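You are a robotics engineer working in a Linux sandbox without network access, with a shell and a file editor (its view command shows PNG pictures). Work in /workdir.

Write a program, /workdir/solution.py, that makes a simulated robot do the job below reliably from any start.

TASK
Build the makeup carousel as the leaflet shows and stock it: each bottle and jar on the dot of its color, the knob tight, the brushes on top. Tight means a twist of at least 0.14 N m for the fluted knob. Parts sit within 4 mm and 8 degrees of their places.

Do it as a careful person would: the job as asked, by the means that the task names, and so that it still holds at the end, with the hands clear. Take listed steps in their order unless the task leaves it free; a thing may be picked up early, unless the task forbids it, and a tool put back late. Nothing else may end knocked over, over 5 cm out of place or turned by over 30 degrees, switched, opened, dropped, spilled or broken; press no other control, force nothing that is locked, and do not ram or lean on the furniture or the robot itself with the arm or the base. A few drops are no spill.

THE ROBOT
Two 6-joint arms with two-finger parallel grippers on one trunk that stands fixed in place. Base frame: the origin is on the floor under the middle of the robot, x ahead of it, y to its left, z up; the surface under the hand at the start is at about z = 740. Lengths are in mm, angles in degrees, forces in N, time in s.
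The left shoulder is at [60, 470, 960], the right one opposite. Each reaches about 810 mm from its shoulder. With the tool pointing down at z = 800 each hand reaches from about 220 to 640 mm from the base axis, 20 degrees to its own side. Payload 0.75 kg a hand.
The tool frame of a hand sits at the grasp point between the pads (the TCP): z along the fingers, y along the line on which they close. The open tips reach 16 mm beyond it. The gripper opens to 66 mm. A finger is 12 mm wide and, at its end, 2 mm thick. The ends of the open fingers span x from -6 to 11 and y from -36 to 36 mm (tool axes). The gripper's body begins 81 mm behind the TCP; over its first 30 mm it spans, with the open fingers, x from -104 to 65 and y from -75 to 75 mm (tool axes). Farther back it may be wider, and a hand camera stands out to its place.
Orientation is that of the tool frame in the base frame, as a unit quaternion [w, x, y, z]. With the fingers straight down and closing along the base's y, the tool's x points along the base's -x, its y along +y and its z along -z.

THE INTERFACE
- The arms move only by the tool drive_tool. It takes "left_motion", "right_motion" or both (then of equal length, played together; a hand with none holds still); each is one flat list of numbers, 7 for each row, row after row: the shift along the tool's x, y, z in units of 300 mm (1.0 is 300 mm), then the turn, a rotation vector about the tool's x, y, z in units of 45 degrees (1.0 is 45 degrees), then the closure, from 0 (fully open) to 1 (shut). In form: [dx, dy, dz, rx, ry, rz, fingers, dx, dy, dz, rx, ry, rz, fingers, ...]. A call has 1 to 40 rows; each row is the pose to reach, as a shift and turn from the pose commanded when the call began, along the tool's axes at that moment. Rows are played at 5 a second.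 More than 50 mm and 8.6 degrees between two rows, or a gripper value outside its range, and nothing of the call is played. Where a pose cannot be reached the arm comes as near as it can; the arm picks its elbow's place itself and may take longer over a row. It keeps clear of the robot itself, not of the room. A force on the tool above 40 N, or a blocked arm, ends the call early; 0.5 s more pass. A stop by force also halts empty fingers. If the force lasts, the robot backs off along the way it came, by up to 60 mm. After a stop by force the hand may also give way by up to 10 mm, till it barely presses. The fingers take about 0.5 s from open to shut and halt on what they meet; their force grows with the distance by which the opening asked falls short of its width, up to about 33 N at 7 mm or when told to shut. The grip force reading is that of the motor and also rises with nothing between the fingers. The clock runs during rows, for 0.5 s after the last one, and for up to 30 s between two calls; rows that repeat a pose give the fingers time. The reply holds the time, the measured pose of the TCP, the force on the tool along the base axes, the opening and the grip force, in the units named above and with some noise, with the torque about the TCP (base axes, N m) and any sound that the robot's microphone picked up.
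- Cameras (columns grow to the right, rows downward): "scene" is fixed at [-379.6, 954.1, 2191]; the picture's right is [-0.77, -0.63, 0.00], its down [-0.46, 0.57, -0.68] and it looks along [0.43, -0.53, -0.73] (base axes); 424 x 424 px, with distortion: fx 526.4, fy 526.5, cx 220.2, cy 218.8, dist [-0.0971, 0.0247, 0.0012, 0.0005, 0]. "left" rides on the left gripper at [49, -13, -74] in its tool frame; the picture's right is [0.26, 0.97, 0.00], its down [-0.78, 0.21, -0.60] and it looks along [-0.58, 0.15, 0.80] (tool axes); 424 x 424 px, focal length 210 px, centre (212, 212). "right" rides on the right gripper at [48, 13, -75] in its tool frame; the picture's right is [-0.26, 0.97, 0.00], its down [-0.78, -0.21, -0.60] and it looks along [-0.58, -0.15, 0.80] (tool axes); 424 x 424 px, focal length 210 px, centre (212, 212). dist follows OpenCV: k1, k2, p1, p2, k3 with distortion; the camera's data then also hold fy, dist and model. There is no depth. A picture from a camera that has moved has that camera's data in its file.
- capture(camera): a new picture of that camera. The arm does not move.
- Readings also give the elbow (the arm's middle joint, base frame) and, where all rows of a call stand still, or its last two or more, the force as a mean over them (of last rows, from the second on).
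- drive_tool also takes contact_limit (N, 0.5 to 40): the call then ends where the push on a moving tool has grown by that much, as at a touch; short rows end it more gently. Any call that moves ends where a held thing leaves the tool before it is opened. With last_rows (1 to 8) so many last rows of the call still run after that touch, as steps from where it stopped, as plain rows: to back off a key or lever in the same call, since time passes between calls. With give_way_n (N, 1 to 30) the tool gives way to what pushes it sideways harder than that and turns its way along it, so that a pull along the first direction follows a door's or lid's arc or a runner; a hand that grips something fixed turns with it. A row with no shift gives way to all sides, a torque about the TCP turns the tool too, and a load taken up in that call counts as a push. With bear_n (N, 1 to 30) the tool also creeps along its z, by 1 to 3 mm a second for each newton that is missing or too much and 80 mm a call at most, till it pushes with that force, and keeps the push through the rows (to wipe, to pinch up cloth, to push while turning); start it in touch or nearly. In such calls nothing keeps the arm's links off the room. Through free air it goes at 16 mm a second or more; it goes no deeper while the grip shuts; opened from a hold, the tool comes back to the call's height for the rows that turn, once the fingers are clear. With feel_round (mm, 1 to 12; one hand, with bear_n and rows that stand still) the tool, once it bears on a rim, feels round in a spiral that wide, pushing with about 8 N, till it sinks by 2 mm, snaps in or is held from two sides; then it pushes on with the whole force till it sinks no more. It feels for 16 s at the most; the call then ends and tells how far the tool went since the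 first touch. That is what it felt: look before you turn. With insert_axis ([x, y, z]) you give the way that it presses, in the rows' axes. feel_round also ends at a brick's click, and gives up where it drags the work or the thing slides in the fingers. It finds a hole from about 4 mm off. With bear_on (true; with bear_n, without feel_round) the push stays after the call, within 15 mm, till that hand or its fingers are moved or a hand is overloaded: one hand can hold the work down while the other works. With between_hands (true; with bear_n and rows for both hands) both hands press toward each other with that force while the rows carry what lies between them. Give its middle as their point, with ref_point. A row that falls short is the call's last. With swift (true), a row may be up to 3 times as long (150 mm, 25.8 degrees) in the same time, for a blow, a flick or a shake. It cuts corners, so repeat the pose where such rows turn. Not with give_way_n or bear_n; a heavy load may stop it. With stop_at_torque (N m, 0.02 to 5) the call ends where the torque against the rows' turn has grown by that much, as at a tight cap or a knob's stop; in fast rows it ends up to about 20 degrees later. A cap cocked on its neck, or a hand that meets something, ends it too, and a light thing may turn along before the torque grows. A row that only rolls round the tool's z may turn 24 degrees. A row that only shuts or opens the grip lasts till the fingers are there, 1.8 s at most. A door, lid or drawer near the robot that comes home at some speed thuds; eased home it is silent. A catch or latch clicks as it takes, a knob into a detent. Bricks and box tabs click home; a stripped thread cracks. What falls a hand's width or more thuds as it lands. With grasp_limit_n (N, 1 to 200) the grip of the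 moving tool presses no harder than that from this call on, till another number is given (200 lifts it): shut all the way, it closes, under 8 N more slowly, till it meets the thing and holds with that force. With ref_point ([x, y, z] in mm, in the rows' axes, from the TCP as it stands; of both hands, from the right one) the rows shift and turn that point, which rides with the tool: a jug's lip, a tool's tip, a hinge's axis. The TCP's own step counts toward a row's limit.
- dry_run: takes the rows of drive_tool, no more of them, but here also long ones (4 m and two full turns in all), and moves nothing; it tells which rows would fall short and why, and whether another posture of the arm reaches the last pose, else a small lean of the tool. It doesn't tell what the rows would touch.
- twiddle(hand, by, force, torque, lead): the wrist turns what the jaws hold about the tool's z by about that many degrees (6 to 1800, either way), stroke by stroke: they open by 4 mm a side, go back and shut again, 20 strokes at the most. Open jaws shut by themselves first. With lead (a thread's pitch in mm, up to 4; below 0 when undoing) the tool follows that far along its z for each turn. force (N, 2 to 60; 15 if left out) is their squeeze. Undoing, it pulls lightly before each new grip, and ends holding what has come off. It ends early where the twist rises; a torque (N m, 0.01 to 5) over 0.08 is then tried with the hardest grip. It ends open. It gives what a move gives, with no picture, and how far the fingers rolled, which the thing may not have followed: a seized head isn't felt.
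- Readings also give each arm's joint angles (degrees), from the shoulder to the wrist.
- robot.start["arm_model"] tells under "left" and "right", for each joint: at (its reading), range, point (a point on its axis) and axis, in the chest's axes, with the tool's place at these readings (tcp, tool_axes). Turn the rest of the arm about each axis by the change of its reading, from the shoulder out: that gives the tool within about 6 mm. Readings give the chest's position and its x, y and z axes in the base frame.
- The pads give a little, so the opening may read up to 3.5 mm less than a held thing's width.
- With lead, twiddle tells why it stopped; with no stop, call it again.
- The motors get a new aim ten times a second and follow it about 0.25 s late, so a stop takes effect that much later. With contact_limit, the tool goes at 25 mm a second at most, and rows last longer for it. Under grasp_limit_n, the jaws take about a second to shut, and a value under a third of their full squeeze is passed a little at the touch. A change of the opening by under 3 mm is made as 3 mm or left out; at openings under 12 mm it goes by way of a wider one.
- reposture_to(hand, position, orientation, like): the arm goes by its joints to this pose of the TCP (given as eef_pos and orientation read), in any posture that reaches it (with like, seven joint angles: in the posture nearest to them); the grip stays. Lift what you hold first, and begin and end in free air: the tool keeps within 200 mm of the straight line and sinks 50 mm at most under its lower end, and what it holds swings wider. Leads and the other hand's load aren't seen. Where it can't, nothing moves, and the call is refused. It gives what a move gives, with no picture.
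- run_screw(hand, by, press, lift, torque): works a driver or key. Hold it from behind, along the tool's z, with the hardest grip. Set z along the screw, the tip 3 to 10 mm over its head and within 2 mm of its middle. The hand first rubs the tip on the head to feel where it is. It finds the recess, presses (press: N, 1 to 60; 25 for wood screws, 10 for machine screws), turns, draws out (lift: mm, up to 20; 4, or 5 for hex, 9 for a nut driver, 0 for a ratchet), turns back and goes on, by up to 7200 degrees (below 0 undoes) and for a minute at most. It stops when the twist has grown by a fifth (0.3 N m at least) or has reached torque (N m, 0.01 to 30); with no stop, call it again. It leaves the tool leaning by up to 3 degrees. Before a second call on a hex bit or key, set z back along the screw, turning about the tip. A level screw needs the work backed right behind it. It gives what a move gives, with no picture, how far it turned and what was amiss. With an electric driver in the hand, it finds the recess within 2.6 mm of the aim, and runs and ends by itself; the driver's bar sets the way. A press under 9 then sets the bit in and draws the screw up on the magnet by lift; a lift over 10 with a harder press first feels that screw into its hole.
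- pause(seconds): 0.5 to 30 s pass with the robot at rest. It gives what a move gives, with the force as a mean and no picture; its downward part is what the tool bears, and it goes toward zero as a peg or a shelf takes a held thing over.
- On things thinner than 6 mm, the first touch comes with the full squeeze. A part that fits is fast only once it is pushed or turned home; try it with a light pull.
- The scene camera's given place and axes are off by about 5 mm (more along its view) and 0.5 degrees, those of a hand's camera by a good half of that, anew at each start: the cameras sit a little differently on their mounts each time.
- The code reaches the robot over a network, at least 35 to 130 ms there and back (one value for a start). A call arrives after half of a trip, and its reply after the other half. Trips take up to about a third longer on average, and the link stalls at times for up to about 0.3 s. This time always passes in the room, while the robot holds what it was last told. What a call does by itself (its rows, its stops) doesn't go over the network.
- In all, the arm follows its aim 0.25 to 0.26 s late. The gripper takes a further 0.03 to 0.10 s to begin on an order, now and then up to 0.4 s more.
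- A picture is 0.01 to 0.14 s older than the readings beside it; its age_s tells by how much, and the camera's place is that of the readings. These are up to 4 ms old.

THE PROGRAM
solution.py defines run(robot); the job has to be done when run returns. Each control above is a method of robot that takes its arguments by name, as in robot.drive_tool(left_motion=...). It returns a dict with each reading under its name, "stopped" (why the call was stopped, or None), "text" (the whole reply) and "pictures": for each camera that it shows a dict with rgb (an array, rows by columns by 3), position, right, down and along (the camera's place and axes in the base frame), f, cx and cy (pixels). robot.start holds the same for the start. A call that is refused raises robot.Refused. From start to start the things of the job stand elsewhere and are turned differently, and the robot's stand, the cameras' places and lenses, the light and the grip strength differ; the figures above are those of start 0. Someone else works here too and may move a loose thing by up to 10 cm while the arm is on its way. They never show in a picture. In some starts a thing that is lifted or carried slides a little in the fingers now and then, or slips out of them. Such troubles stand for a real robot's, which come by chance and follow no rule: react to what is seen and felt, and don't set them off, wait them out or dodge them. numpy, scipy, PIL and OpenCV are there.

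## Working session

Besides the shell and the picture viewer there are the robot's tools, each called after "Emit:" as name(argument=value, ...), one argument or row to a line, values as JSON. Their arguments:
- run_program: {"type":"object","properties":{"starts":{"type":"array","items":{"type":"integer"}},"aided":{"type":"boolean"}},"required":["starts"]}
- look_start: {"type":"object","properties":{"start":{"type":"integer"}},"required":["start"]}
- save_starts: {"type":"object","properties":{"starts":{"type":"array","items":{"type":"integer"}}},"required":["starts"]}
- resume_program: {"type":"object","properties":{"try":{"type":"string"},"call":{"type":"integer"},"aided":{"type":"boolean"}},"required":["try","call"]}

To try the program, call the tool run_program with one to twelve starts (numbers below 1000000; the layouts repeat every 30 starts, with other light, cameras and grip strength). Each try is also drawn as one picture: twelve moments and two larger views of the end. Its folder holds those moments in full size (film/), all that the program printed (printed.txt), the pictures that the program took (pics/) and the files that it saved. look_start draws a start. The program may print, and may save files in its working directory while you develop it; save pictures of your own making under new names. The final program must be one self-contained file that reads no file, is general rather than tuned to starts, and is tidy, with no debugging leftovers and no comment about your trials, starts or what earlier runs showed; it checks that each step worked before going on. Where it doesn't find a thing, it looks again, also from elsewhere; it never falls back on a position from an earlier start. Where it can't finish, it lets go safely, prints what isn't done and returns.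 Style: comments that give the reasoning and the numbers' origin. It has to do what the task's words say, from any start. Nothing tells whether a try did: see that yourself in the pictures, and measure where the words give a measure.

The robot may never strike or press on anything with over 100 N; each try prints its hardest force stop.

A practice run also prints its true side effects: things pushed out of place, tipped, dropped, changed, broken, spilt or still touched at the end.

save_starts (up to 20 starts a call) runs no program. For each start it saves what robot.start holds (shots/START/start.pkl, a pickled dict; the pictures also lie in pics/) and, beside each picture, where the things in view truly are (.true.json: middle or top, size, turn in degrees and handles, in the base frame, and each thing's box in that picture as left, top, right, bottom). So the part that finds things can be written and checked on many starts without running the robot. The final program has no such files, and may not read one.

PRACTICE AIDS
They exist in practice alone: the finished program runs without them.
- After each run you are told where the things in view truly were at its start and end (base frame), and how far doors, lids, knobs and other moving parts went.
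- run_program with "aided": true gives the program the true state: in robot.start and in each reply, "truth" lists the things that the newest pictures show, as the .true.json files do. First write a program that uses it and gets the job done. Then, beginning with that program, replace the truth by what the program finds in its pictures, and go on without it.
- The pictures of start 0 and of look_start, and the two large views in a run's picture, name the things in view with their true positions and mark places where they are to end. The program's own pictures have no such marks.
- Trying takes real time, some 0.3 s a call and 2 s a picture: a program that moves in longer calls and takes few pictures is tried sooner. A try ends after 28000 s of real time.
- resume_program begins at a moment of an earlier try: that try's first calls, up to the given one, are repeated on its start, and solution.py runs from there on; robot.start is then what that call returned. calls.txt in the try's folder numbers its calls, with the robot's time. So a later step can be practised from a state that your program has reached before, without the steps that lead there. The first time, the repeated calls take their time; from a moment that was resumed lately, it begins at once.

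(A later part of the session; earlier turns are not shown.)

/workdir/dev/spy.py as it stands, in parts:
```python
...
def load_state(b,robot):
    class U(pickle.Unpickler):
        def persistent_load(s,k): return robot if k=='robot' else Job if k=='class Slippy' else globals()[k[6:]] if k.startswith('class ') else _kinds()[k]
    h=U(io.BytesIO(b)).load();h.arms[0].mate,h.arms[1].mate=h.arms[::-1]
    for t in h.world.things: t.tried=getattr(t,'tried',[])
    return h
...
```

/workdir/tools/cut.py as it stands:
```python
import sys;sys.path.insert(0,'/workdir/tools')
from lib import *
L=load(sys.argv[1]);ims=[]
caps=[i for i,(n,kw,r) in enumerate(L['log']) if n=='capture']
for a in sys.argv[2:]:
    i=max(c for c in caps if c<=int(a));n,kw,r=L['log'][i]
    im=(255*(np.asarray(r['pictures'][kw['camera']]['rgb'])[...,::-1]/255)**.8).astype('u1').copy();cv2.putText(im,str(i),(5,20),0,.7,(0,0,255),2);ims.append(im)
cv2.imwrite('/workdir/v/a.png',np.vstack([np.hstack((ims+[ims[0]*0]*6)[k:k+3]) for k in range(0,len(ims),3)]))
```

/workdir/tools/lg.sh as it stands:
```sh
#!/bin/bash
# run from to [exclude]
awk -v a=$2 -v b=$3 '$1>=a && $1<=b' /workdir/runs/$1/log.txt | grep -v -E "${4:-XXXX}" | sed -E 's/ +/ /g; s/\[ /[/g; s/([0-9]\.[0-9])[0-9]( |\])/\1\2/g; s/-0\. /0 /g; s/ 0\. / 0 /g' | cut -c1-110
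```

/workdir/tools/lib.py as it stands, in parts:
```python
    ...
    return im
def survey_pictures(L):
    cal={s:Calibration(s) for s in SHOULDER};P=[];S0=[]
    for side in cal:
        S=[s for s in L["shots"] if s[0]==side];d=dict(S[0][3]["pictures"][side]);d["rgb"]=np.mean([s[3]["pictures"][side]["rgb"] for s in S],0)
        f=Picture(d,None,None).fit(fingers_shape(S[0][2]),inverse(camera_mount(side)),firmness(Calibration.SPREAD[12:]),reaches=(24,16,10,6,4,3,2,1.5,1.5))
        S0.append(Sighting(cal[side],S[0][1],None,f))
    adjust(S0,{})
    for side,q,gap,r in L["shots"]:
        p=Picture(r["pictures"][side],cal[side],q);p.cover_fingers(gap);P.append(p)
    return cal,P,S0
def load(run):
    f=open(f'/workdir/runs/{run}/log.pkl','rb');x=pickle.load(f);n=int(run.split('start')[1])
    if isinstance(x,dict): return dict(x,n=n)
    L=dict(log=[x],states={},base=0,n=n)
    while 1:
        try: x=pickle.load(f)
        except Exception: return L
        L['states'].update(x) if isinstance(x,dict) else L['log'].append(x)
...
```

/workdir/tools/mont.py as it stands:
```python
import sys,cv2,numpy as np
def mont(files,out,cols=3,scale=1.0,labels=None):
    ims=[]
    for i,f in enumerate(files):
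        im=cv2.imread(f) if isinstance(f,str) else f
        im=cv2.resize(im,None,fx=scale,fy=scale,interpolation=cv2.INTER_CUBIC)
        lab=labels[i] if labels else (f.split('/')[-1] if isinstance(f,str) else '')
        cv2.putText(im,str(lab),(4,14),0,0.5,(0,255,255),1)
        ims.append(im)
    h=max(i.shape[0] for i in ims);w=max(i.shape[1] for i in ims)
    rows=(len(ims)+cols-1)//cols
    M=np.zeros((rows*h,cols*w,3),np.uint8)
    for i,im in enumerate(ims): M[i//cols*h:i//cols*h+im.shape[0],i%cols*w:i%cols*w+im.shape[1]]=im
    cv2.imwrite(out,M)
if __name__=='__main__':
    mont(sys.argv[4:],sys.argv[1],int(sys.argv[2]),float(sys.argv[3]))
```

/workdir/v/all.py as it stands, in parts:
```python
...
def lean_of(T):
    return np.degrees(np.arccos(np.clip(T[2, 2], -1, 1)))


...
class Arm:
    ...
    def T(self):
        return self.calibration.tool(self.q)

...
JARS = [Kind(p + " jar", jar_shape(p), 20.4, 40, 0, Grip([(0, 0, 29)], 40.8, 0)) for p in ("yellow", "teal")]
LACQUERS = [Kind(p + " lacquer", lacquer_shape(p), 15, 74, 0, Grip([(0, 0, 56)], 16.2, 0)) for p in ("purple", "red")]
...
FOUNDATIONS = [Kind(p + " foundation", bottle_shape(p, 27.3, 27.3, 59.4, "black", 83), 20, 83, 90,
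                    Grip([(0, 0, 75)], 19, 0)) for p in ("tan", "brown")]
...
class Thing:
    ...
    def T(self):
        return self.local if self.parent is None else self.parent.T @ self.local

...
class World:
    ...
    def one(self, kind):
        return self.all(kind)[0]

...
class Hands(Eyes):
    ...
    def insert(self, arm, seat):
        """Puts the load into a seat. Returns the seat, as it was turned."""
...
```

Emit:
run_program(
  starts=[88,89,61,64,69,72,75,77,84,98],
  aided=true,
)

```text
start 88: the program ran to its end; ended at 1416 s after 657 calls; force stops 0; side effects: none; picture: runs/041_start88/film.png
truly, at the start (base frame, mm): carousel foot middle [527.0, 46.0, 766.0], turned -93.0 degrees; glide ring middle [341.0, 24.0, 746.0], turned -70.0 degrees; big turntable middle [513.0, 398.0, 759.0], turned -33.0 degrees; nail lacquer middle [299.0, -474.0, 777.0], turned 58.0 degrees; nail lacquer middle [419.0, -138.0, 777.0], turned -141.0 degrees; balm jar middle [313.0, -84.0, 760.0], turned -69.0 degrees; balm jar middle [522.0, -494.0, 760.0], turned -174.0 degrees; foundation bottle middle [511.0, -163.0, 781.0], turned 4.0 degrees; foundation bottle middle [406.0, -72.0, 781.0], turned -125.0 degrees; perfume bottle middle [308.0, -331.0, 779.0], turned 135.0 degrees; grooved column middle [310.0, 207.0, 801.0], turned 115.0 degrees; divider middle [543.0, -322.0, 794.0], turned 4.0 degrees; divider middle [545.0, -350.0, 794.0], turned -176.0 degrees; divider middle [546.0, -378.0, 794.0], turned 4.0 degrees; divider middle [548.0, -406.0, 794.0], turned -176.0 degrees; top deck middle [680.0, -145.0, 750.0], turned 122.0 degrees
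truly, at the end (base frame, mm): big turntable middle [346.0, -38.0, 785.0], turned -113.0 degrees; nail lacquer middle [299.0, -474.0, 777.0], turned 58.0 degrees; nail lacquer middle [383.0, -253.0, 777.0], turned -139.0 degrees; balm jar middle [432.0, -559.0, 760.0], turned 100.0 degrees; balm jar middle [398.0, -100.0, 791.0], turned 88.0 degrees; foundation bottle middle [511.0, -163.0, 781.0], turned 4.0 degrees; foundation bottle middle [381.0, -566.0, 781.0], turned 178.0 degrees; perfume bottle middle [308.0, -331.0, 779.0], turned 135.0 degrees; grooved column middle [310.0, 207.0, 801.0], turned 115.0 degrees; divider middle [543.0, -322.0, 794.0], turned 4.0 degrees; divider middle [545.0, -350.0, 794.0], turned -176.0 degrees; divider middle [546.0, -378.0, 794.0], turned 4.0 degrees; divider middle [548.0, -406.0, 794.0], turned -176.0 degrees; top deck middle [680.0, -145.0, 750.0], turned 122.0 degrees; kabuki brush middle [552.0, 178.0, 775.0], turned -118.0 degrees; kabuki brush middle [431.0, 184.0, 775.0], turned 159.0 degrees
654 Try 7 with the teal jar: the teal jar is not to be found.
655 Giving up: the teal jar would not go into its place.
657 Not done: the deck is not in its place; the perfume is not in its place; the purple lacquer is not in its

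start 89: the program ran to its end; ended at 1689 s after 1023 calls; force stops 0; side effects: none; picture: runs/041_start89/film.png
truly, at the start (base frame, mm): carousel foot middle [446.0, -60.0, 766.0], turned -90.0 degrees; glide ring middle [275.0, -149.0, 746.0], turned -99.0 degrees; big turntable middle [466.0, 354.0, 759.0], turned 161.0 degrees; nail lacquer middle [408.0, 59.0, 777.0], turned 172.0 degrees; nail lacquer middle [325.0, -293.0, 777.0], turned -127.0 degrees; balm jar middle [601.0, -49.0, 760.0], turned -44.0 degrees; balm jar middle [393.0, -572.0, 760.0], turned -15.0 degrees; foundation bottle middle [457.0, -534.0, 781.0], turned 163.0 degrees; foundation bottle middle [353.0, -188.0, 781.0], turned -61.0 degrees; perfume bottle middle [386.0, -483.0, 779.0], turned -89.0 degrees; grooved column middle [323.0, 36.0, 801.0], turned -106.0 degrees; divider middle [602.0, -380.0, 794.0], turned 0.0 degrees; divider middle [603.0, -408.0, 794.0], turned -180.0 degrees; divider middle [603.0, -436.0, 794.0], turned 0.0 degrees; divider middle [603.0, -464.0, 794.0], turned -180.0 degrees; top deck middle [488.0, -238.0, 750.0], turned -88.0 degrees
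truly, at the end (base frame, mm): big turntable middle [346.0, -31.0, 785.0], turned -111.0 degrees; nail lacquer middle [265.0, -39.0, 808.0], turned 74.0 degrees; nail lacquer middle [286.0, -86.0, 808.0], turned 142.0 degrees; balm jar middle [354.0, -112.0, 791.0], turned -96.0 degrees; balm jar middle [400.0, -92.0, 791.0], turned 51.0 degrees; foundation bottle middle [427.0, -24.0, 812.0], turned 160.0 degrees; perfume bottle middle [313.0, 40.0, 810.0], turned -110.0 degrees; divider middle [368.0, 25.0, 821.0], turned 69.0 degrees; divider middle [323.0, -89.0, 821.0], turned -111.0 degrees; divider middle [403.0, -54.0, 821.0], turned -21.0 degrees; divider middle [290.0, -9.0, 821.0], turned 160.0 degrees; top deck middle [346.0, -31.0, 883.0], turned -113.0 degrees; kabuki brush middle [300.0, -49.0, 914.0], turned 176.0 degrees; kabuki brush middle [391.0, -13.0, 914.0], turned -126.0 degrees; kabuki brush middle [328.0, 15.0, 914.0], turned -175.0 degrees; kabuki brush middle [363.0, -76.0, 914.0], turned -119.0 degrees
422 Try 1 with the column: the column slipped out of the fingers.
473 Try 1 with the divider: the divider slipped out of the fingers.
1023 The carousel is built and stocked.

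start 61: the program ran to its end; ended at 1036 s after 556 calls; force stops 0; side effects: none; picture: runs/041_start61/film.png
truly, at the start (base frame, mm): carousel foot middle [383.0, 127.0, 766.0], turned -95.0 degrees; glide ring middle [528.0, 137.0, 746.0], turned 106.0 degrees; big turntable middle [410.0, 494.0, 759.0], turned 88.0 degrees; nail lacquer middle [311.0, -6.0, 777.0], turned 97.0 degrees; nail lacquer middle [276.0, -254.0, 777.0], turned -105.0 degrees; balm jar middle [237.0, 240.0, 760.0], turned -63.0 degrees; balm jar middle [304.0, -84.0, 760.0], turned -146.0 degrees; foundation bottle middle [212.0, -78.0, 781.0], turned 70.0 degrees; foundation bottle middle [205.0, -319.0, 781.0], turned -30.0 degrees; perfume bottle middle [325.0, -192.0, 779.0], turned 133.0 degrees; grooved column middle [509.0, 251.0, 801.0], turned 171.0 degrees; divider middle [460.0, -234.0, 794.0], turned -25.0 degrees; divider middle [449.0, -259.0, 794.0], turned 155.0 degrees; divider middle [437.0, -285.0, 794.0], turned -25.0 degrees; divider middle [425.0, -310.0, 794.0], turned 155.0 degrees; top deck middle [563.0, -79.0, 750.0], turned 139.0 degrees
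truly, at the end (base frame, mm): big turntable middle [362.0, -24.0, 785.0], turned 160.0 degrees; nail lacquer middle [353.0, 55.0, 808.0], turned -23.0 degrees; nail lacquer middle [306.0, 35.0, 808.0], turned -157.0 degrees; balm jar middle [281.0, -35.0, 791.0], turned 77.0 degrees; balm jar middle [304.0, -80.0, 791.0], turned 159.0 degrees; foundation bottle middle [200.0, -134.0, 754.0], turned -105.0 degrees; foundation bottle middle [275.0, -298.0, 781.0], turned -92.0 degrees; perfume bottle middle [431.0, 9.0, 810.0], turned 160.0 degrees; grooved column middle [509.0, 251.0, 801.0], turned 171.0 degrees; divider middle [460.0, -234.0, 794.0], turned -25.0 degrees; divider middle [449.0, -259.0, 794.0], turned 155.0 degrees; divider middle [437.0, -285.0, 794.0], turned -25.0 degrees; divider middle [425.0, -310.0, 794.0], turned 155.0 degrees; top deck middle [563.0, -79.0, 750.0], turned 139.0 degrees; kabuki brush middle [277.0, 336.0, 775.0], turned -52.0 degrees; kabuki brush middle [242.0, 128.0, 775.0], turned 25.0 degrees
553 Try 7 with the tan foundation: there was no way to move the tan foundation.
554 Giving up: the tan foundation would not go into its place.
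556 Not done: the deck is not in its place; the tan foundation is not in its place; the brown foundation is no

start 64: the program ran to its end; ended at 1745 s after 1029 calls; force stops 0; side effects: none; picture: runs/041_start64/film.png
truly, at the start (base frame, mm): carousel foot middle [497.0, -5.0, 766.0], turned -97.0 degrees; glide ring middle [313.0, -165.0, 746.0], turned 72.0 degrees; big turntable middle [513.0, 223.0, 759.0], turned 96.0 degrees; nail lacquer middle [420.0, -165.0, 777.0], turned -10.0 degrees; nail lacquer middle [413.0, -414.0, 777.0], turned -49.0 degrees; balm jar middle [323.0, 79.0, 760.0], turned 25.0 degrees; balm jar middle [310.0, -345.0, 760.0], turned -120.0 degrees; foundation bottle middle [289.0, -481.0, 781.0], turned -112.0 degrees; foundation bottle middle [533.0, -133.0, 781.0], turned -96.0 degrees; perfume bottle middle [444.0, -296.0, 779.0], turned -148.0 degrees; grooved column middle [322.0, 181.0, 801.0], turned -135.0 degrees; divider middle [628.0, -381.0, 794.0], turned 16.0 degrees; divider middle [635.0, -408.0, 794.0], turned -164.0 degrees; divider middle [643.0, -435.0, 794.0], turned 16.0 degrees; divider middle [650.0, -462.0, 794.0], turned -164.0 degrees; top deck middle [659.0, -221.0, 750.0], turned -66.0 degrees
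truly, at the end (base frame, mm): big turntable middle [348.0, -27.0, 785.0], turned 161.0 degrees; nail lacquer middle [336.0, 53.0, 808.0], turned -35.0 degrees; nail lacquer middle [291.0, 31.0, 808.0], turned -101.0 degrees; balm jar middle [268.0, -38.0, 791.0], turned 177.0 degrees; balm jar middle [290.0, -84.0, 791.0], turned 38.0 degrees; foundation bottle middle [359.0, -107.0, 812.0], turned -20.0 degrees; foundation bottle middle [405.0, -85.0, 812.0], turned -110.0 degrees; perfume bottle middle [417.0, 8.0, 810.0], turned 163.0 degrees; divider middle [290.0, -7.0, 821.0], turned 161.0 degrees; divider middle [367.0, 31.0, 821.0], turned 72.0 degrees; divider middle [328.0, -85.0, 821.0], turned -109.0 degrees; top deck middle [348.0, -27.0, 883.0], turned -23.0 degrees; kabuki brush middle [392.0, -8.0, 914.0], turned -28.0 degrees; kabuki brush middle [366.0, -71.0, 914.0], turned 129.0 degrees; kabuki brush middle [329.0, 19.0, 914.0], turned 176.0 degrees; kabuki brush middle [303.0, -45.0, 914.0], turned 155.0 degrees
234 Try 2 with the yellow jar: the yellow jar sticks.
909 Try 1 with the brush: the brush slipped out of the fingers.
1029 The carousel is built and stocked.

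start 69: the program ran to its end; ended at 1642 s after 1000 calls; force stops 0; side effects: none; picture: runs/041_start69/film.png
truly, at the start (base frame, mm): carousel foot middle [425.0, 112.0, 766.0], turned -109.0 degrees; glide ring middle [313.0, -64.0, 746.0], turned 25.0 degrees; big turntable middle [473.0, 438.0, 759.0], turned 86.0 degrees; nail lacquer middle [370.0, -200.0, 777.0], turned 45.0 degrees; nail lacquer middle [266.0, -310.0, 777.0], turned 173.0 degrees; balm jar middle [425.0, -51.0, 760.0], turned -34.0 degrees; balm jar middle [514.0, -346.0, 760.0], turned 147.0 degrees; foundation bottle middle [398.0, -416.0, 781.0], turned -126.0 degrees; foundation bottle middle [575.0, 185.0, 781.0], turned -2.0 degrees; perfume bottle middle [253.0, -222.0, 779.0], turned 151.0 degrees; grooved column middle [304.0, 268.0, 801.0], turned -59.0 degrees; divider middle [491.0, -203.0, 794.0], turned 0.0 degrees; divider middle [491.0, -231.0, 794.0], turned 180.0 degrees; divider middle [491.0, -259.0, 794.0], turned 0.0 degrees; divider middle [491.0, -287.0, 794.0], turned 180.0 degrees; top deck middle [636.0, -35.0, 750.0], turned -4.0 degrees
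truly, at the end (base frame, mm): big turntable middle [352.0, -27.0, 785.0], turned -21.0 degrees; balm jar middle [433.0, -19.0, 791.0], turned 2.0 degrees; balm jar middle [413.0, 28.0, 791.0], turned 127.0 degrees; foundation bottle middle [345.0, 54.0, 812.0], turned -20.0 degrees; foundation bottle middle [299.0, 33.0, 812.0], turned -111.0 degrees; perfume bottle middle [282.0, -60.0, 810.0], turned 160.0 degrees; grooved column middle [352.0, -27.0, 832.0], turned -113.0 degrees; divider middle [330.0, -84.0, 821.0], turned -111.0 degrees; divider middle [374.0, 29.0, 821.0], turned 69.0 degrees; divider middle [295.0, -5.0, 821.0], turned 159.0 degrees; top deck middle [353.0, -28.0, 883.0], turned 68.0 degrees; kabuki brush middle [372.0, -73.0, 914.0], turned 14.0 degrees; kabuki brush middle [307.0, -47.0, 914.0], turned 91.0 degrees; kabuki brush middle [334.0, 18.0, 914.0], turned 37.0 degrees; kabuki brush middle [398.0, -8.0, 914.0], turned -63.0 degrees; fluted knob middle [352.0, -27.0, 897.0], turned -31.0 degrees
510 Try 1 with the divider: the divider slipped out of the fingers.
571 Try 1 with the divider: the divider slipped out of the fingers.
1000 The carousel is built and stocked.

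start 72: the program ran to its end; ended at 1977 s after 1185 calls; force stops 0; side effects: none; picture: runs/041_start72/film.png
truly, at the start (base frame, mm): carousel foot middle [418.0, 81.0, 766.0], turned -77.0 degrees; glide ring middle [241.0, -57.0, 746.0], turned 91.0 degrees; big turntable middle [473.0, 314.0, 759.0], turned -91.0 degrees; nail lacquer middle [335.0, -270.0, 777.0], turned -92.0 degrees; nail lacquer middle [379.0, -110.0, 777.0], turned 126.0 degrees; balm jar middle [340.0, -200.0, 760.0], turned -35.0 degrees; balm jar middle [344.0, -403.0, 760.0], turned -79.0 degrees; foundation bottle middle [460.0, -389.0, 781.0], turned 40.0 degrees; foundation bottle middle [463.0, -65.0, 781.0], turned -151.0 degrees; perfume bottle middle [406.0, -487.0, 779.0], turned -91.0 degrees; grooved column middle [272.0, 49.0, 801.0], turned -74.0 degrees; divider middle [578.0, -319.0, 794.0], turned 28.0 degrees; divider middle [591.0, -344.0, 794.0], turned -152.0 degrees; divider middle [604.0, -368.0, 794.0], turned 28.0 degrees; divider middle [617.0, -393.0, 794.0], turned -152.0 degrees; top deck middle [603.0, -155.0, 750.0], turned 166.0 degrees
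truly, at the end (base frame, mm): big turntable middle [323.0, -9.0, 785.0], turned 67.0 degrees; nail lacquer middle [385.0, 43.0, 808.0], turned 46.0 degrees; balm jar middle [318.0, 71.0, 791.0], turned 76.0 degrees; balm jar middle [271.0, 53.0, 791.0], turned 109.0 degrees; foundation bottle middle [243.0, -14.0, 812.0], turned 68.0 degrees; foundation bottle middle [261.0, -61.0, 812.0], turned -113.0 degrees; perfume bottle middle [354.0, -82.0, 810.0], turned -113.0 degrees; divider middle [299.0, -66.0, 821.0], turned -113.0 degrees; divider middle [347.0, 46.0, 821.0], turned 67.0 degrees; divider middle [266.0, 15.0, 821.0], turned 157.0 degrees; top deck middle [322.0, -9.0, 883.0], turned -113.0 degrees; kabuki brush middle [341.0, -54.0, 914.0], turned 142.0 degrees; kabuki brush middle [303.0, 36.0, 914.0], turned 150.0 degrees; kabuki brush middle [278.0, -27.0, 914.0], turned 70.0 degrees; kabuki brush middle [367.0, 9.0, 914.0], turned 9.0 degrees; fluted knob middle [323.0, -9.0, 897.0], turned 170.0 degrees
799 Try 1 with the deck: the deck slipped out of the fingers.
1061 Try 1 with the brush: the brush slipped out of the fingers.
1185 The carousel is built and stocked.

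start 75: the program ran to its end; ended at 2536 s after 1314 calls; force stops 0; side effects: none; picture: runs/041_start75/film.png
truly, at the start (base frame, mm): carousel foot middle [498.0, 78.0, 766.0], turned -93.0 degrees; glide ring middle [565.0, -169.0, 746.0], turned 25.0 degrees; big turntable middle [448.0, 323.0, 759.0], turned -72.0 degrees; nail lacquer middle [290.0, -178.0, 777.0], turned -43.0 degrees; nail lacquer middle [415.0, -428.0, 777.0], turned -47.0 degrees; balm jar middle [415.0, -494.0, 760.0], turned -20.0 degrees; balm jar middle [330.0, -331.0, 760.0], turned 26.0 degrees; foundation bottle middle [328.0, -402.0, 781.0], turned 44.0 degrees; foundation bottle middle [395.0, -350.0, 781.0], turned 36.0 degrees; perfume bottle middle [316.0, 90.0, 779.0], turned 156.0 degrees; grooved column middle [275.0, 164.0, 801.0], turned -67.0 degrees; divider middle [608.0, -299.0, 794.0], turned -18.0 degrees; divider middle [600.0, -326.0, 794.0], turned 162.0 degrees; divider middle [591.0, -352.0, 794.0], turned -18.0 degrees; divider middle [583.0, -379.0, 794.0], turned 162.0 degrees; top deck middle [431.0, -159.0, 750.0], turned 96.0 degrees
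truly, at the end (base frame, mm): big turntable middle [309.0, 11.0, 785.0], turned 69.0 degrees; nail lacquer middle [390.0, 19.0, 808.0], turned -101.0 degrees; nail lacquer middle [369.0, 65.0, 808.0], turned -74.0 degrees; balm jar middle [301.0, 91.0, 791.0], turned -43.0 degrees; balm jar middle [255.0, 72.0, 791.0], turned -178.0 degrees; foundation bottle middle [228.0, 4.0, 812.0], turned 71.0 degrees; foundation bottle middle [248.0, -43.0, 812.0], turned 160.0 degrees; perfume bottle middle [342.0, -59.0, 810.0], turned 69.0 degrees; grooved column middle [310.0, 11.0, 832.0], turned -21.0 degrees; divider middle [591.0, -337.0, 762.0], turned -20.0 degrees; divider middle [288.0, -45.0, 821.0], turned -111.0 degrees; divider middle [367.0, -11.0, 821.0], turned -22.0 degrees; divider middle [253.0, 33.0, 821.0], turned 159.0 degrees; top deck middle [431.0, -159.0, 750.0], turned 96.0 degrees; kabuki brush middle [256.0, 260.0, 775.0], turned -102.0 degrees; kabuki brush middle [233.0, 332.0, 775.0], turned -93.0 degrees
1311 Try 7 with the divider: the divider is not to be found.
1312 Giving up: the divider would not go into its place.
1314 Not done: the deck is not in its place; the brush is not in its place; the brush is not in its place; the

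start 77: the program ran to its end; ended at 2261 s after 1301 calls; force stops 0; side effects: none; picture: runs/041_start77/film.png
truly, at the start (base frame, mm): carousel foot middle [396.0, 140.0, 766.0], turned -90.0 degrees; glide ring middle [218.0, 62.0, 746.0], turned -37.0 degrees; big turntable middle [404.0, 535.0, 759.0], turned -92.0 degrees; nail lacquer middle [290.0, -18.0, 777.0], turned -6.0 degrees; nail lacquer middle [463.0, -379.0, 777.0], turned -112.0 degrees; balm jar middle [226.0, -202.0, 760.0], turned 91.0 degrees; balm jar middle [203.0, -333.0, 760.0], turned -45.0 degrees; foundation bottle middle [260.0, -106.0, 781.0], turned -138.0 degrees; foundation bottle middle [297.0, 253.0, 781.0], turned 155.0 degrees; perfume bottle middle [364.0, -366.0, 779.0], turned -112.0 degrees; grooved column middle [205.0, 214.0, 801.0], turned 87.0 degrees; divider middle [448.0, -201.0, 794.0], turned 4.0 degrees; divider middle [450.0, -229.0, 794.0], turned -176.0 degrees; divider middle [452.0, -257.0, 794.0], turned 4.0 degrees; divider middle [454.0, -285.0, 794.0], turned -176.0 degrees; top deck middle [483.0, -57.0, 750.0], turned 131.0 degrees
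truly, at the end (base frame, mm): big turntable middle [326.0, -26.0, 785.0], turned -25.0 degrees; balm jar middle [389.0, 24.0, 791.0], turned 151.0 degrees; foundation bottle middle [323.0, 55.0, 812.0], turned -22.0 degrees; foundation bottle middle [276.0, 37.0, 812.0], turned 65.0 degrees; perfume bottle middle [253.0, -54.0, 810.0], turned -25.0 degrees; divider middle [300.0, -82.0, 821.0], turned -114.0 degrees; divider middle [351.0, 29.0, 821.0], turned 66.0 degrees; divider middle [269.0, 0.0, 821.0], turned 155.0 degrees; top deck middle [325.0, -26.0, 883.0], turned -117.0 degrees; kabuki brush middle [278.0, -41.0, 914.0], turned -43.0 degrees; kabuki brush middle [371.0, -11.0, 914.0], turned -148.0 degrees; kabuki brush middle [339.0, -72.0, 914.0], turned -51.0 degrees; kabuki brush middle [311.0, 21.0, 914.0], turned -169.0 degrees; fluted knob middle [325.0, -26.0, 897.0], turned -110.0 degrees; divider holder middle [450.0, -243.0, 750.0], turned 4.0 degrees
1201 Try 1 with the brush: the brush slipped out of the fingers.
1251 Try 1 with the brush: the brush slipped out of the fingers.
1301 The carousel is built and stocked.

start 84: the program ran to its end; ended at 931 s after 462 calls; force stops 0; side effects: none; picture: runs/041_start84/film.png
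truly, at the start (base frame, mm): carousel foot middle [396.0, 90.0, 766.0], turned -90.0 degrees; glide ring middle [256.0, -40.0, 746.0], turned -106.0 degrees; big turntable middle [423.0, 337.0, 759.0], turned 104.0 degrees; nail lacquer middle [277.0, -268.0, 777.0], turned 43.0 degrees; nail lacquer middle [570.0, -351.0, 777.0], turned 75.0 degrees; balm jar middle [251.0, 70.0, 760.0], turned 26.0 degrees; balm jar middle [253.0, -168.0, 760.0], turned 4.0 degrees; foundation bottle middle [279.0, -378.0, 781.0], turned 162.0 degrees; foundation bottle middle [507.0, 42.0, 781.0], turned 158.0 degrees; perfume bottle middle [223.0, -396.0, 779.0], turned 104.0 degrees; grooved column middle [236.0, 230.0, 801.0], turned -110.0 degrees; divider middle [437.0, -256.0, 794.0], turned 1.0 degrees; divider middle [438.0, -284.0, 794.0], turned -179.0 degrees; divider middle [438.0, -312.0, 794.0], turned 1.0 degrees; divider middle [439.0, -340.0, 794.0], turned -179.0 degrees; top deck middle [441.0, -135.0, 750.0], turned -75.0 degrees
truly, at the end (base frame, mm): big turntable middle [375.0, -39.0, 785.0], turned 159.0 degrees; nail lacquer middle [277.0, -268.0, 777.0], turned 43.0 degrees; nail lacquer middle [613.0, -328.0, 755.0], turned 120.0 degrees; balm jar middle [294.0, -46.0, 791.0], turned 46.0 degrees; balm jar middle [315.0, -92.0, 791.0], turned -45.0 degrees; foundation bottle middle [279.0, -378.0, 781.0], turned 162.0 degrees; foundation bottle middle [507.0, 42.0, 781.0], turned 158.0 degrees; perfume bottle middle [223.0, -396.0, 779.0], turned 104.0 degrees; grooved column middle [236.0, 230.0, 801.0], turned -110.0 degrees; divider middle [437.0, -256.0, 794.0], turned 1.0 degrees; divider middle [438.0, -284.0, 794.0], turned -179.0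 degrees; divider middle [438.0, -312.0, 794.0], turned 1.0 degrees; divider middle [439.0, -340.0, 794.0], turned -179.0 degrees; top deck middle [522.0, -534.0, 750.0], turned -89.0 degrees; kabuki brush middle [232.0, 305.0, 775.0], turned -79.0 degrees; kabuki brush middle [241.0, 163.0, 775.0], turned -81.0 degrees
459 Try 7 with the purple lacquer: there was no way to move the purple lacquer.
460 Giving up: the purple lacquer would not go into its place.
462 Not done: the deck is not in its place; the perfume is not in its place; the purple lacquer is not in its

start 98: the program ran to its end; ended at 1052 s after 584 calls; force stops 0; side effects: none; picture: runs/041_start98/film.png
truly, at the start (base frame, mm): carousel foot middle [607.0, 108.0, 766.0], turned 81.0 degrees; glide ring middle [368.0, -97.0, 746.0], turned 149.0 degrees; big turntable middle [581.0, 393.0, 759.0], turned -97.0 degrees; nail lacquer middle [448.0, 5.0, 777.0], turned -80.0 degrees; nail lacquer middle [550.0, -39.0, 777.0], turned -48.0 degrees; balm jar middle [494.0, -407.0, 760.0], turned 72.0 degrees; balm jar middle [345.0, -257.0, 760.0], turned -110.0 degrees; foundation bottle middle [481.0, -174.0, 781.0], turned -111.0 degrees; foundation bottle middle [474.0, -272.0, 781.0], turned -130.0 degrees; perfume bottle middle [401.0, -187.0, 779.0], turned -10.0 degrees; grooved column middle [376.0, 153.0, 801.0], turned 164.0 degrees; divider middle [636.0, -326.0, 794.0], turned 4.0 degrees; divider middle [638.0, -354.0, 794.0], turned -176.0 degrees; divider middle [640.0, -382.0, 794.0], turned 4.0 degrees; divider middle [642.0, -410.0, 794.0], turned -176.0 degrees; top deck middle [670.0, -194.0, 750.0], turned -103.0 degrees
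truly, at the end (base frame, mm): big turntable middle [363.0, -39.0, 785.0], turned -19.0 degrees; nail lacquer middle [374.0, -119.0, 808.0], turned 46.0 degrees; nail lacquer middle [419.0, -97.0, 808.0], turned -48.0 degrees; balm jar middle [444.0, -28.0, 791.0], turned 83.0 degrees; balm jar middle [422.0, 18.0, 791.0], turned -178.0 degrees; foundation bottle middle [354.0, 42.0, 812.0], turned -109.0 degrees; foundation bottle middle [307.0, 20.0, 812.0], turned -107.0 degrees; perfume bottle middle [294.0, -73.0, 810.0], turned 162.0 degrees; grooved column middle [363.0, -38.0, 832.0], turned -110.0 degrees; divider middle [636.0, -326.0, 794.0], turned 4.0 degrees; divider middle [638.0, -351.0, 794.0], turned -176.0 degrees; divider middle [640.0, -382.0, 794.0], turned 4.0 degrees; divider middle [642.0, -410.0, 794.0], turned -176.0 degrees; top deck middle [670.0, -194.0, 750.0], turned -103.0 degrees; kabuki brush middle [384.0, 426.0, 775.0], turned 176.0 degrees; kabuki brush middle [365.0, 298.0, 775.0], turned -43.0 degrees
581 Try 7 with the divider: neither arm can bring the divider to its place.
582 Giving up: the divider would not go into its place.
584 Not done: the deck is not in its place; the brush is not in its place; the brush is not in its place; the
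```

```bash
cd /workdir; for s in 88 61 75 84 98 89 64 69 72 77; do echo == $s; grep -E "SAY|TEST" runs/041_start$s/log.txt | grep -v -E "slipped|Not done|Giving" | sed 's/SAY Try //; s/with the//; s/TEST //' | awk '{k=$3$4$5$6$7$8$9$10; if (k!=p) print; p=k}' | cut -c1-90 ; done; grep -c "" runs/041_start88/log.txt
```

```text
== 88
334 2  teal jar: the teal jar is not to be found.
464 4  teal jar: the teal jar is not where it was.
527 5  teal jar: the teal jar is not to be found.
== 61
137 drop glide ring 17 10
265 drop teal jar 29 0
430 2  tan foundation: there was no way to move the tan foundation.
== 75
80 drop knob 37 10
94 2  knob: the knob is not where it was.
111 3  knob: the fingers missed the knob.
185 1  foot: the knob would not go into its place.
203 1  knob: the fingers missed the knob.
315 2  foot: the knob would not go into its place.
332 1  knob: the fingers missed the knob.
706 drop column 57 0
878 drop divider 37 20
957 2  divider: the divider is not to be found.
== 84
59 drop deck 15 0
291 drop purple lacquer 72 10
322 2  purple lacquer: there was no way to move the purple lacquer.
332 1  deck: the deck is not where it was.
353 3  purple lacquer: there was no way to move the purple lacquer.
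408 1  deck: the deck is not where it was.
428 6  purple lacquer: there was no way to move the purple lacquer.
439 1  deck: the deck is not where it was.
459 7  purple lacquer: there was no way to move the purple lacquer.
== 98
118 drop glide ring 109 0
154 drop knob 60 10
496 drop column 26 20
544 drop divider 28 20
556 2  divider: neither arm can bring the divider to its place.
== 89
418 drop column 13 20
469 drop divider 18 20
1023 SAY The carousel is built and stocked.
== 64
208 1  yellow jar: the yellow jar is not where it was.
234 2  yellow jar: the yellow jar sticks.
905 drop brush 12 28
1029 SAY The carousel is built and stocked.
== 69
506 drop divider 13 10
567 drop divider 20 10
1000 SAY The carousel is built and stocked.
== 72
96 drop column 40 0
160 1  glide ring: the glide ring is not where it was.
213 drop turntable 31 0
610 drop divider 65 20
795 drop deck 36 10
1057 drop brush 35 10
1185 SAY The carousel is built and stocked.
== 77
82 drop red lacquer 40 0
154 2  red lacquer: the red lacquer is not to be found.
519 1  tan foundation: no free way for the right arm.
534 drop tan foundation 22 20
545 3  tan foundation: no free way for the right arm.
617 drop column 105 10
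1103 drop brush 40 10
1197 drop brush 18 20
1247 drop brush 13 10
1301 SAY The carousel is built and stocked.
124
```

```bash
cd /workdir; tools/lg.sh 041_start88 255 480 | head -60; python3 - <<'E'
import sys;sys.path.insert(0,'/workdir/tools')
from lib import *
L=load('041_start88')
for k in L['states']:
    h=load_state(L['states'][k][1],None);t=h.world.one(JARS[1]);print(k,L['states'][k][0],np.round(t.T[:3,3]),round(lean_of(t.T)),type(t.parent).__name__)
print([i for i,(n,kw,r) in enumerate(L['log']) if n=='capture' and 262<i<290])
E
```

```text
257 spot turntable [0.1 0.1 0.0 -0.4] 0.9 0.34
257 after [-0.7 0.5 0.7 -0.0 -0.1 0.0] 0.8 0.55
257 MARK yellow jar1 574 41 249
257 plan teal jar right 0.6 0
261 spot teal jar [0.8 0.4 0.0 -0.0] 0.7 0.64
263 spot teal jar [-0.4 -0.1 0.1 -0.2] 0.9 0.65
267 grip 39.6 [0.2 0.5 0.3 0.1 0.0 -0.5]
269 SAY Try 1 with the teal jar: the teal jar slipped out of the fingers.
270 MARK trouble1 594 43 249
275 spot teal jar [2.7 -7.4 0 -0.0] 0.1 0.68
277 spot teal jar [9.4 -2.3 0 -0.0] 0.1 0.66
280 spot teal jar [7.3 0.5 0 0 ] 0.0 0.69
334 SAY Try 2 with the teal jar: the teal jar is not to be found.
335 MARK trouble2 725 64 273
398 SAY Try 3 with the teal jar: the teal jar is not to be found.
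399 MARK trouble3 863 88 273
462 spot teal jar [0 9.6 7.8 0 ] 0.5 0.62
462 stow teal jar right 1.3 [500.8 -584.5] 90
464 spot teal jar [0. -3.9 -7.9 0 ] 0.4 0.72
464 SAY Try 4 with the teal jar: the teal jar is not where it was.
465 MARK trouble4 1007 112 273
survey1 50 [315. -81. 740.] 0 NoneType
foot1 144 [ 415. -457.  740.] 0 NoneType
glide ring1 174 [ 415. -457.  740.] 0 NoneType
turntable1 217 [ 415. -457.  740.] 0 NoneType
yellow jar1 257 [ 415. -457.  740.] 0 NoneType
trouble1 270 [ 415. -457.  883.] 0 Arm
trouble2 335 [ 420. -568.  760.] 90 NoneType
trouble3 399 [ 420. -569.  760.] 90 NoneType
trouble4 465 [ 445. -565.  760.] 90 NoneType
trouble5 528 [ 418. -568.  760.] 90 NoneType
trouble6 592 [ 455. -560.  760.] 90 NoneType
trouble7 655 [ 421. -569.  760.] 90 NoneType
[263, 270, 275, 277, 280, 283, 286, 288]
```

```bash
cd /workdir; python3 tools/cut.py 041_start88 263 275 277 280 462 464
```

```text
(no output)
```

View /workdir/v/a.png

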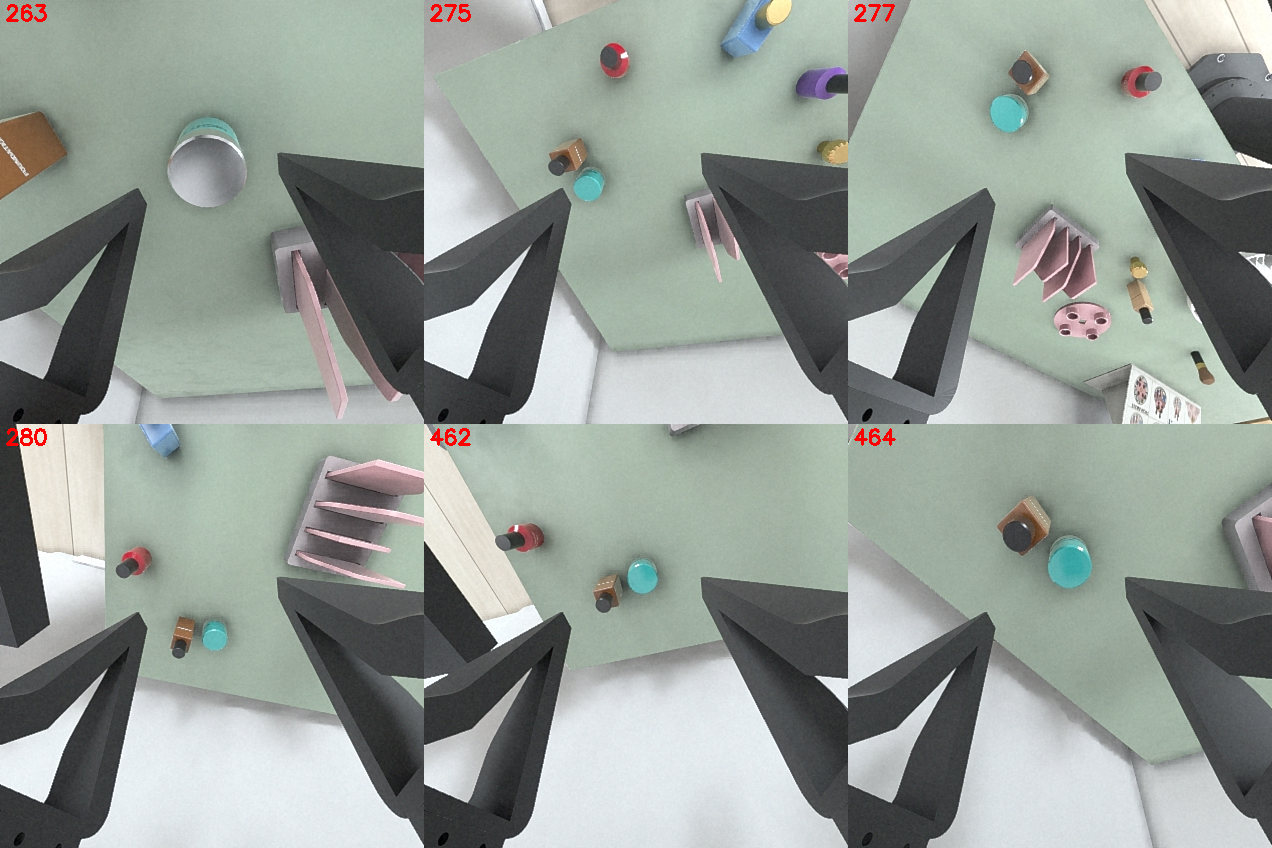

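```bash
cd /workdir; tools/lg.sh 041_start75 80 135 | grep -v MARK| head -24; tools/lg.sh 041_start98 540 560 | grep -v MARK; python3 - <<'E'
import sys;sys.path.insert(0,'/workdir/tools')
from lib import *
ims=[]
for run,c in (('041_start75',93),('041_start75',108),('041_start75',893),('041_start61',405),('041_start84',303),('041_start98',556)):
    L=load(run)
    i=max(i for i,(n,kw,r) in enumerate(L['log']) if n=='capture' and kw['camera']!='scene' and i<=c)
    im=np.asarray(L['log'][i][2]['pictures'][L['log'][i][1]['camera']]['rgb'])[...,::-1].astype('u1').copy();cv2.putText(im,run[4:]+' %d'%i,(5,20),0,.7,(0,0,255),2);ims.append(im)
cv2.imwrite('v/a.png',np.vstack([np.hstack(ims[:3]),np.hstack(ims[3:])]))
E
```

```text
80 grip 28.6 [0.0 0.5 -0.1 0.1 0.3 -0.0]
80 TEST drop knob 37 10
84 SAY Try 1 with the knob: the knob slipped out of the fingers.
90 spot knob [-2.0 -2.0 -0.0 -0.5] 0.9 0.46
90 stow knob left 0.1 [280. 635.] 10
92 spot knob [0.0 0.2 -0.0 0.0] 0.9 0.52
94 spot knob [0. 0 0. -0.] 0.0 0.54
94 SAY Try 2 with the knob: the knob is not where it was.
97 spot knob [0 0 0 -0.] 0.0 0.46
99 spot knob [0. 0 0. -0.] 0.0 0.44
99 spot knob [-1.4 0.8 -0.0 -0.0] 0.7 0.5
99 stow knob right 0.0 [265. -265.] 0
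104 spot knob [0.1 -0.7 -0.0 -0.1] 0.6 0.43
106 spot knob [1.1 -2.8 -0.0 -0.4] 0.5 0.44
110 grip 16.8 [0.3 -0.1 -1.0 0.0 0.1 0.2]
111 SAY Try 3 with the knob: the fingers missed the knob.
115 spot knob [0.0 3.3 0 0 ] 0.6 0.46
117 spot knob [4.2 -2.9 0 -0.0] 0.6 0.45
117 spot knob [-0.2 0.4 0 0 ] 0.6 0.45
117 stow knob right 0.0 [265. -265.] 0
119 spot knob [2.2 1.3 0 0.0] 0.6 0.43
121 spot knob [3.8 1.7 0 0.0] 0.6 0.44
127 grip 0.0 [0.8 -1.4 -0.3 0.2 0.4 0.0]
128 SAY Try 4 with the knob: the fingers missed the knob.
540 spot rack [1.2 -0.1 0.2 0.0] 0.6 0.21
544 grip 2.9 [-0.0 0.6 0.3 -0.1 -0.0 -0.3]
544 TEST drop divider 28 20
548 SAY Try 1 with the divider: the divider slipped out of the fingers.
556 spot rack [-0.1 0.2 0.1 -0.1] 0.7 0.4
556 lean 0 [18.8 12.4 9.3]
556 lean 6 [9.1 6.1 19.6]
556 lean 0 [21.1 9.3 9.7]
556 lean 0 [21.7 5.1 6.4]
556 SAY Try 2 with the divider: neither arm can bring the divider to its place.
```

View /workdir/v/a.png

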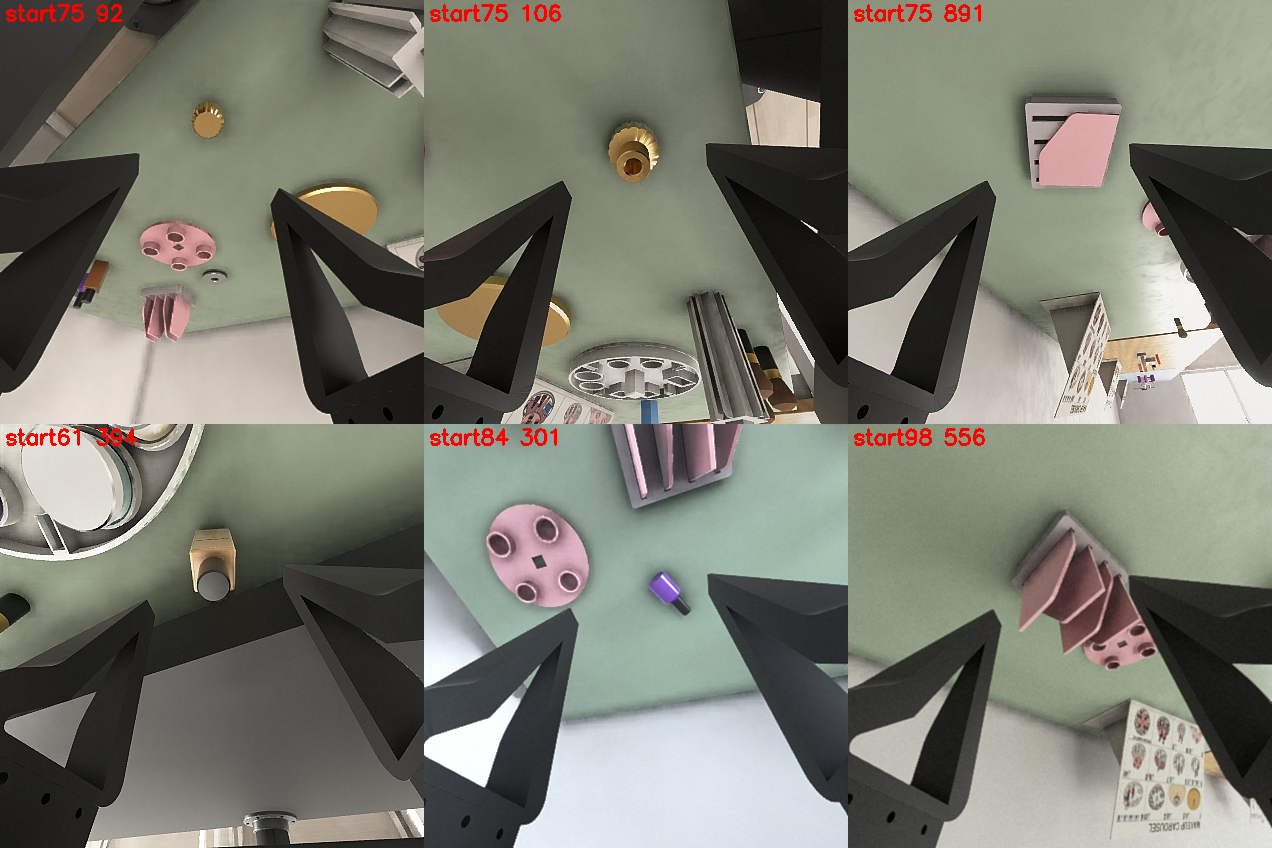

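```bash
cd /workdir; cat tools/lie.py; python3 tools/cut.py 041_start75 85 90 92 94 95 97; python3 - <<'E'
import sys;sys.path.insert(0,'/workdir/tools')
from lib import *
for run,kind in (('041_start61',FOUNDATIONS[0]),('041_start84',LACQUERS[0])):
    L=load(run);k=list(L['states'])[-1];h=load_state(L['states'][k][1],None);t=h.world.one(kind);print(t.T[:3,3],t.T[:3,2],t.disc)
E
tools/lg.sh 041_start61 385 432 | grep -v MARK | head -20
```

```text
"""planning only: how often a toppled thing can be stood up"""
from dry import *
def rests(kind):
    t=TOPPLED[kind];pass
    return [r for p,rs in t for r in rs]
def trial(n,seed):
    j=Dry(n);w=j.world;rs=np.random.RandomState(n*100+seed)
    for t in w.things: t.tried=[]
    kinds=[*LACQUERS,*FOUNDATIONS,PERFUME,COLUMN,BRUSH,BRUSH,KNOB];kind=kinds[rs.randint(len(kinds))]
    th=w.all(kind);th=th[rs.randint(len(th))];at=th.spot.copy()
    spot,_=j.planner.site();j.planner.keep_clear=[(spot,TURNTABLE.radius+25)]
    for _ in range(200):
        a=rs.uniform(0,360);r=rests(kind);d=rs.uniform(25,90)
        th.put(upright(*(at+turn(2,a+rs.normal()*20)[:2,0]*d),TABLE_Z,a)@r[rs.randint(len(r))])
        b=moved_balls(th.T,kind.balls)
        if w.clearance(b,[th])>1 and b[:,0].min()>185: break
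    j.seen=lambda:tb.append([f.name for f in traceback.extract_tb(sys.exc_info()[2])][2:]);tb=[];said=[];globals()['print']=0
    import builtins;pr=builtins.print;builtins.print=lambda *a:said.append(a[0][a[0].index(':')+2:][:40])
    desc=(n,seed,kind.name,th.ball[0][:2].round(),round(wrap(heading(th.T[:2,2])-heading(th.spot-SHOULDER[j.planner.nearer_arm(th.spot).side][:2]))),round(norm(th.spot-SHOULDER[j.planner.nearer_arm(th.spot).side][:2])))
    def step(t):
        for _ in range(2):
            if t.lies: j.stow(t)
        if t.lies: raise Trouble('still lies')
    j.find_again=lambda t:True
    try: j.persist(step,th);ok=True
    except Trouble: ok=False
    builtins.print=pr;del globals()['print']
    return ok,desc,j.out,sorted(set(said)),sorted(j.warn)[:2]+(tb[-1] if not ok else [])
if __name__=='__main__':
    good=tot=0
    for n in range(int(sys.argv[1]),30,2):
        for seed in range(int(sys.argv[2])):
            t0=time.time();ok,desc,out,said,warn=trial(n,seed);good+=ok;tot+=1
            if not ok or warn: print(ok,*desc,*out[:4],said,warn,round(time.time()-t0),flush=True)
    print(good,'of',tot)
[213.11 -90.81 753.7 ] [-0.24 -0.97  0.  ] (array([ 203.28, -131.13]), np.float64(46.06788469204984))
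[ 586.1  -347.13  755.  ] [0.86 0.51 0.  ] (array([ 617.89, -328.21]), np.float64(39.92492955535426))
385 held right [0.0 0.0 -0.0 0.1 -0.3 0.0] 0.9 0.44
385 rocked [0.1 -0.2 0.1 -0.4 0.2 1.0] 0.8 0.19
385 lie [0.9 -0.6 0.3 -0.3 -0.2 -1.1 ] 0.5 [0.5, 0.0, -0.1]
388 spot turntable [0.3 -0.7 0.2 0.9] 0.7 0.2
388 after [1.0 0.1 0.8 -0.8 0.2 -1.0] 0.9 0.6
388 plan tan foundation right 0.0 0
392 spot tan foundation [-0.2 0.2 0 -1.2 ] 0.9 0.63
394 spot tan foundation [-0.3 -0.1 -0.0 0.3] 0.9 0.61
400 grip 17.8 [0.7 0.1 -0.1 0.1 0.4 -0.3]
402 SAY Try 1 with the tan foundation: the tan foundation slipped out of the fingers.
409 spot tan foundation [-8.2 -1.8 0 0.3] 0.3 0.78
412 spot tan foundation [-3.0 -8.2 0 0.1] 0.4 0.78
412 spot tan foundation [0.0 0.8 -0.8 0.0] 0.9 0.66
412 stow brown foundation right 0.2 [280. -295.] 10
414 spot brown foundation [-0.7 0.3 -0.0 -4.3 ] 0.9 0.68
416 spot brown foundation [-1.0 -0.2 0 2.0] 0.9 0.62
422 grip 17.8 [-0.4 -0.4 -0.2 0.1 -0.0 -0.1]
425 held right [-0.8 0.1 0.2 -0.4 -0.5 0.3] 0.9 0.43
427 lowered -2 [0.2 1.2 0.1 0.2 -0.0 -0.1] [-1.1, -0.9, 13.6]
430 SAY Try 2 with the tan foundation: there was no way to move the tan foundation.
```

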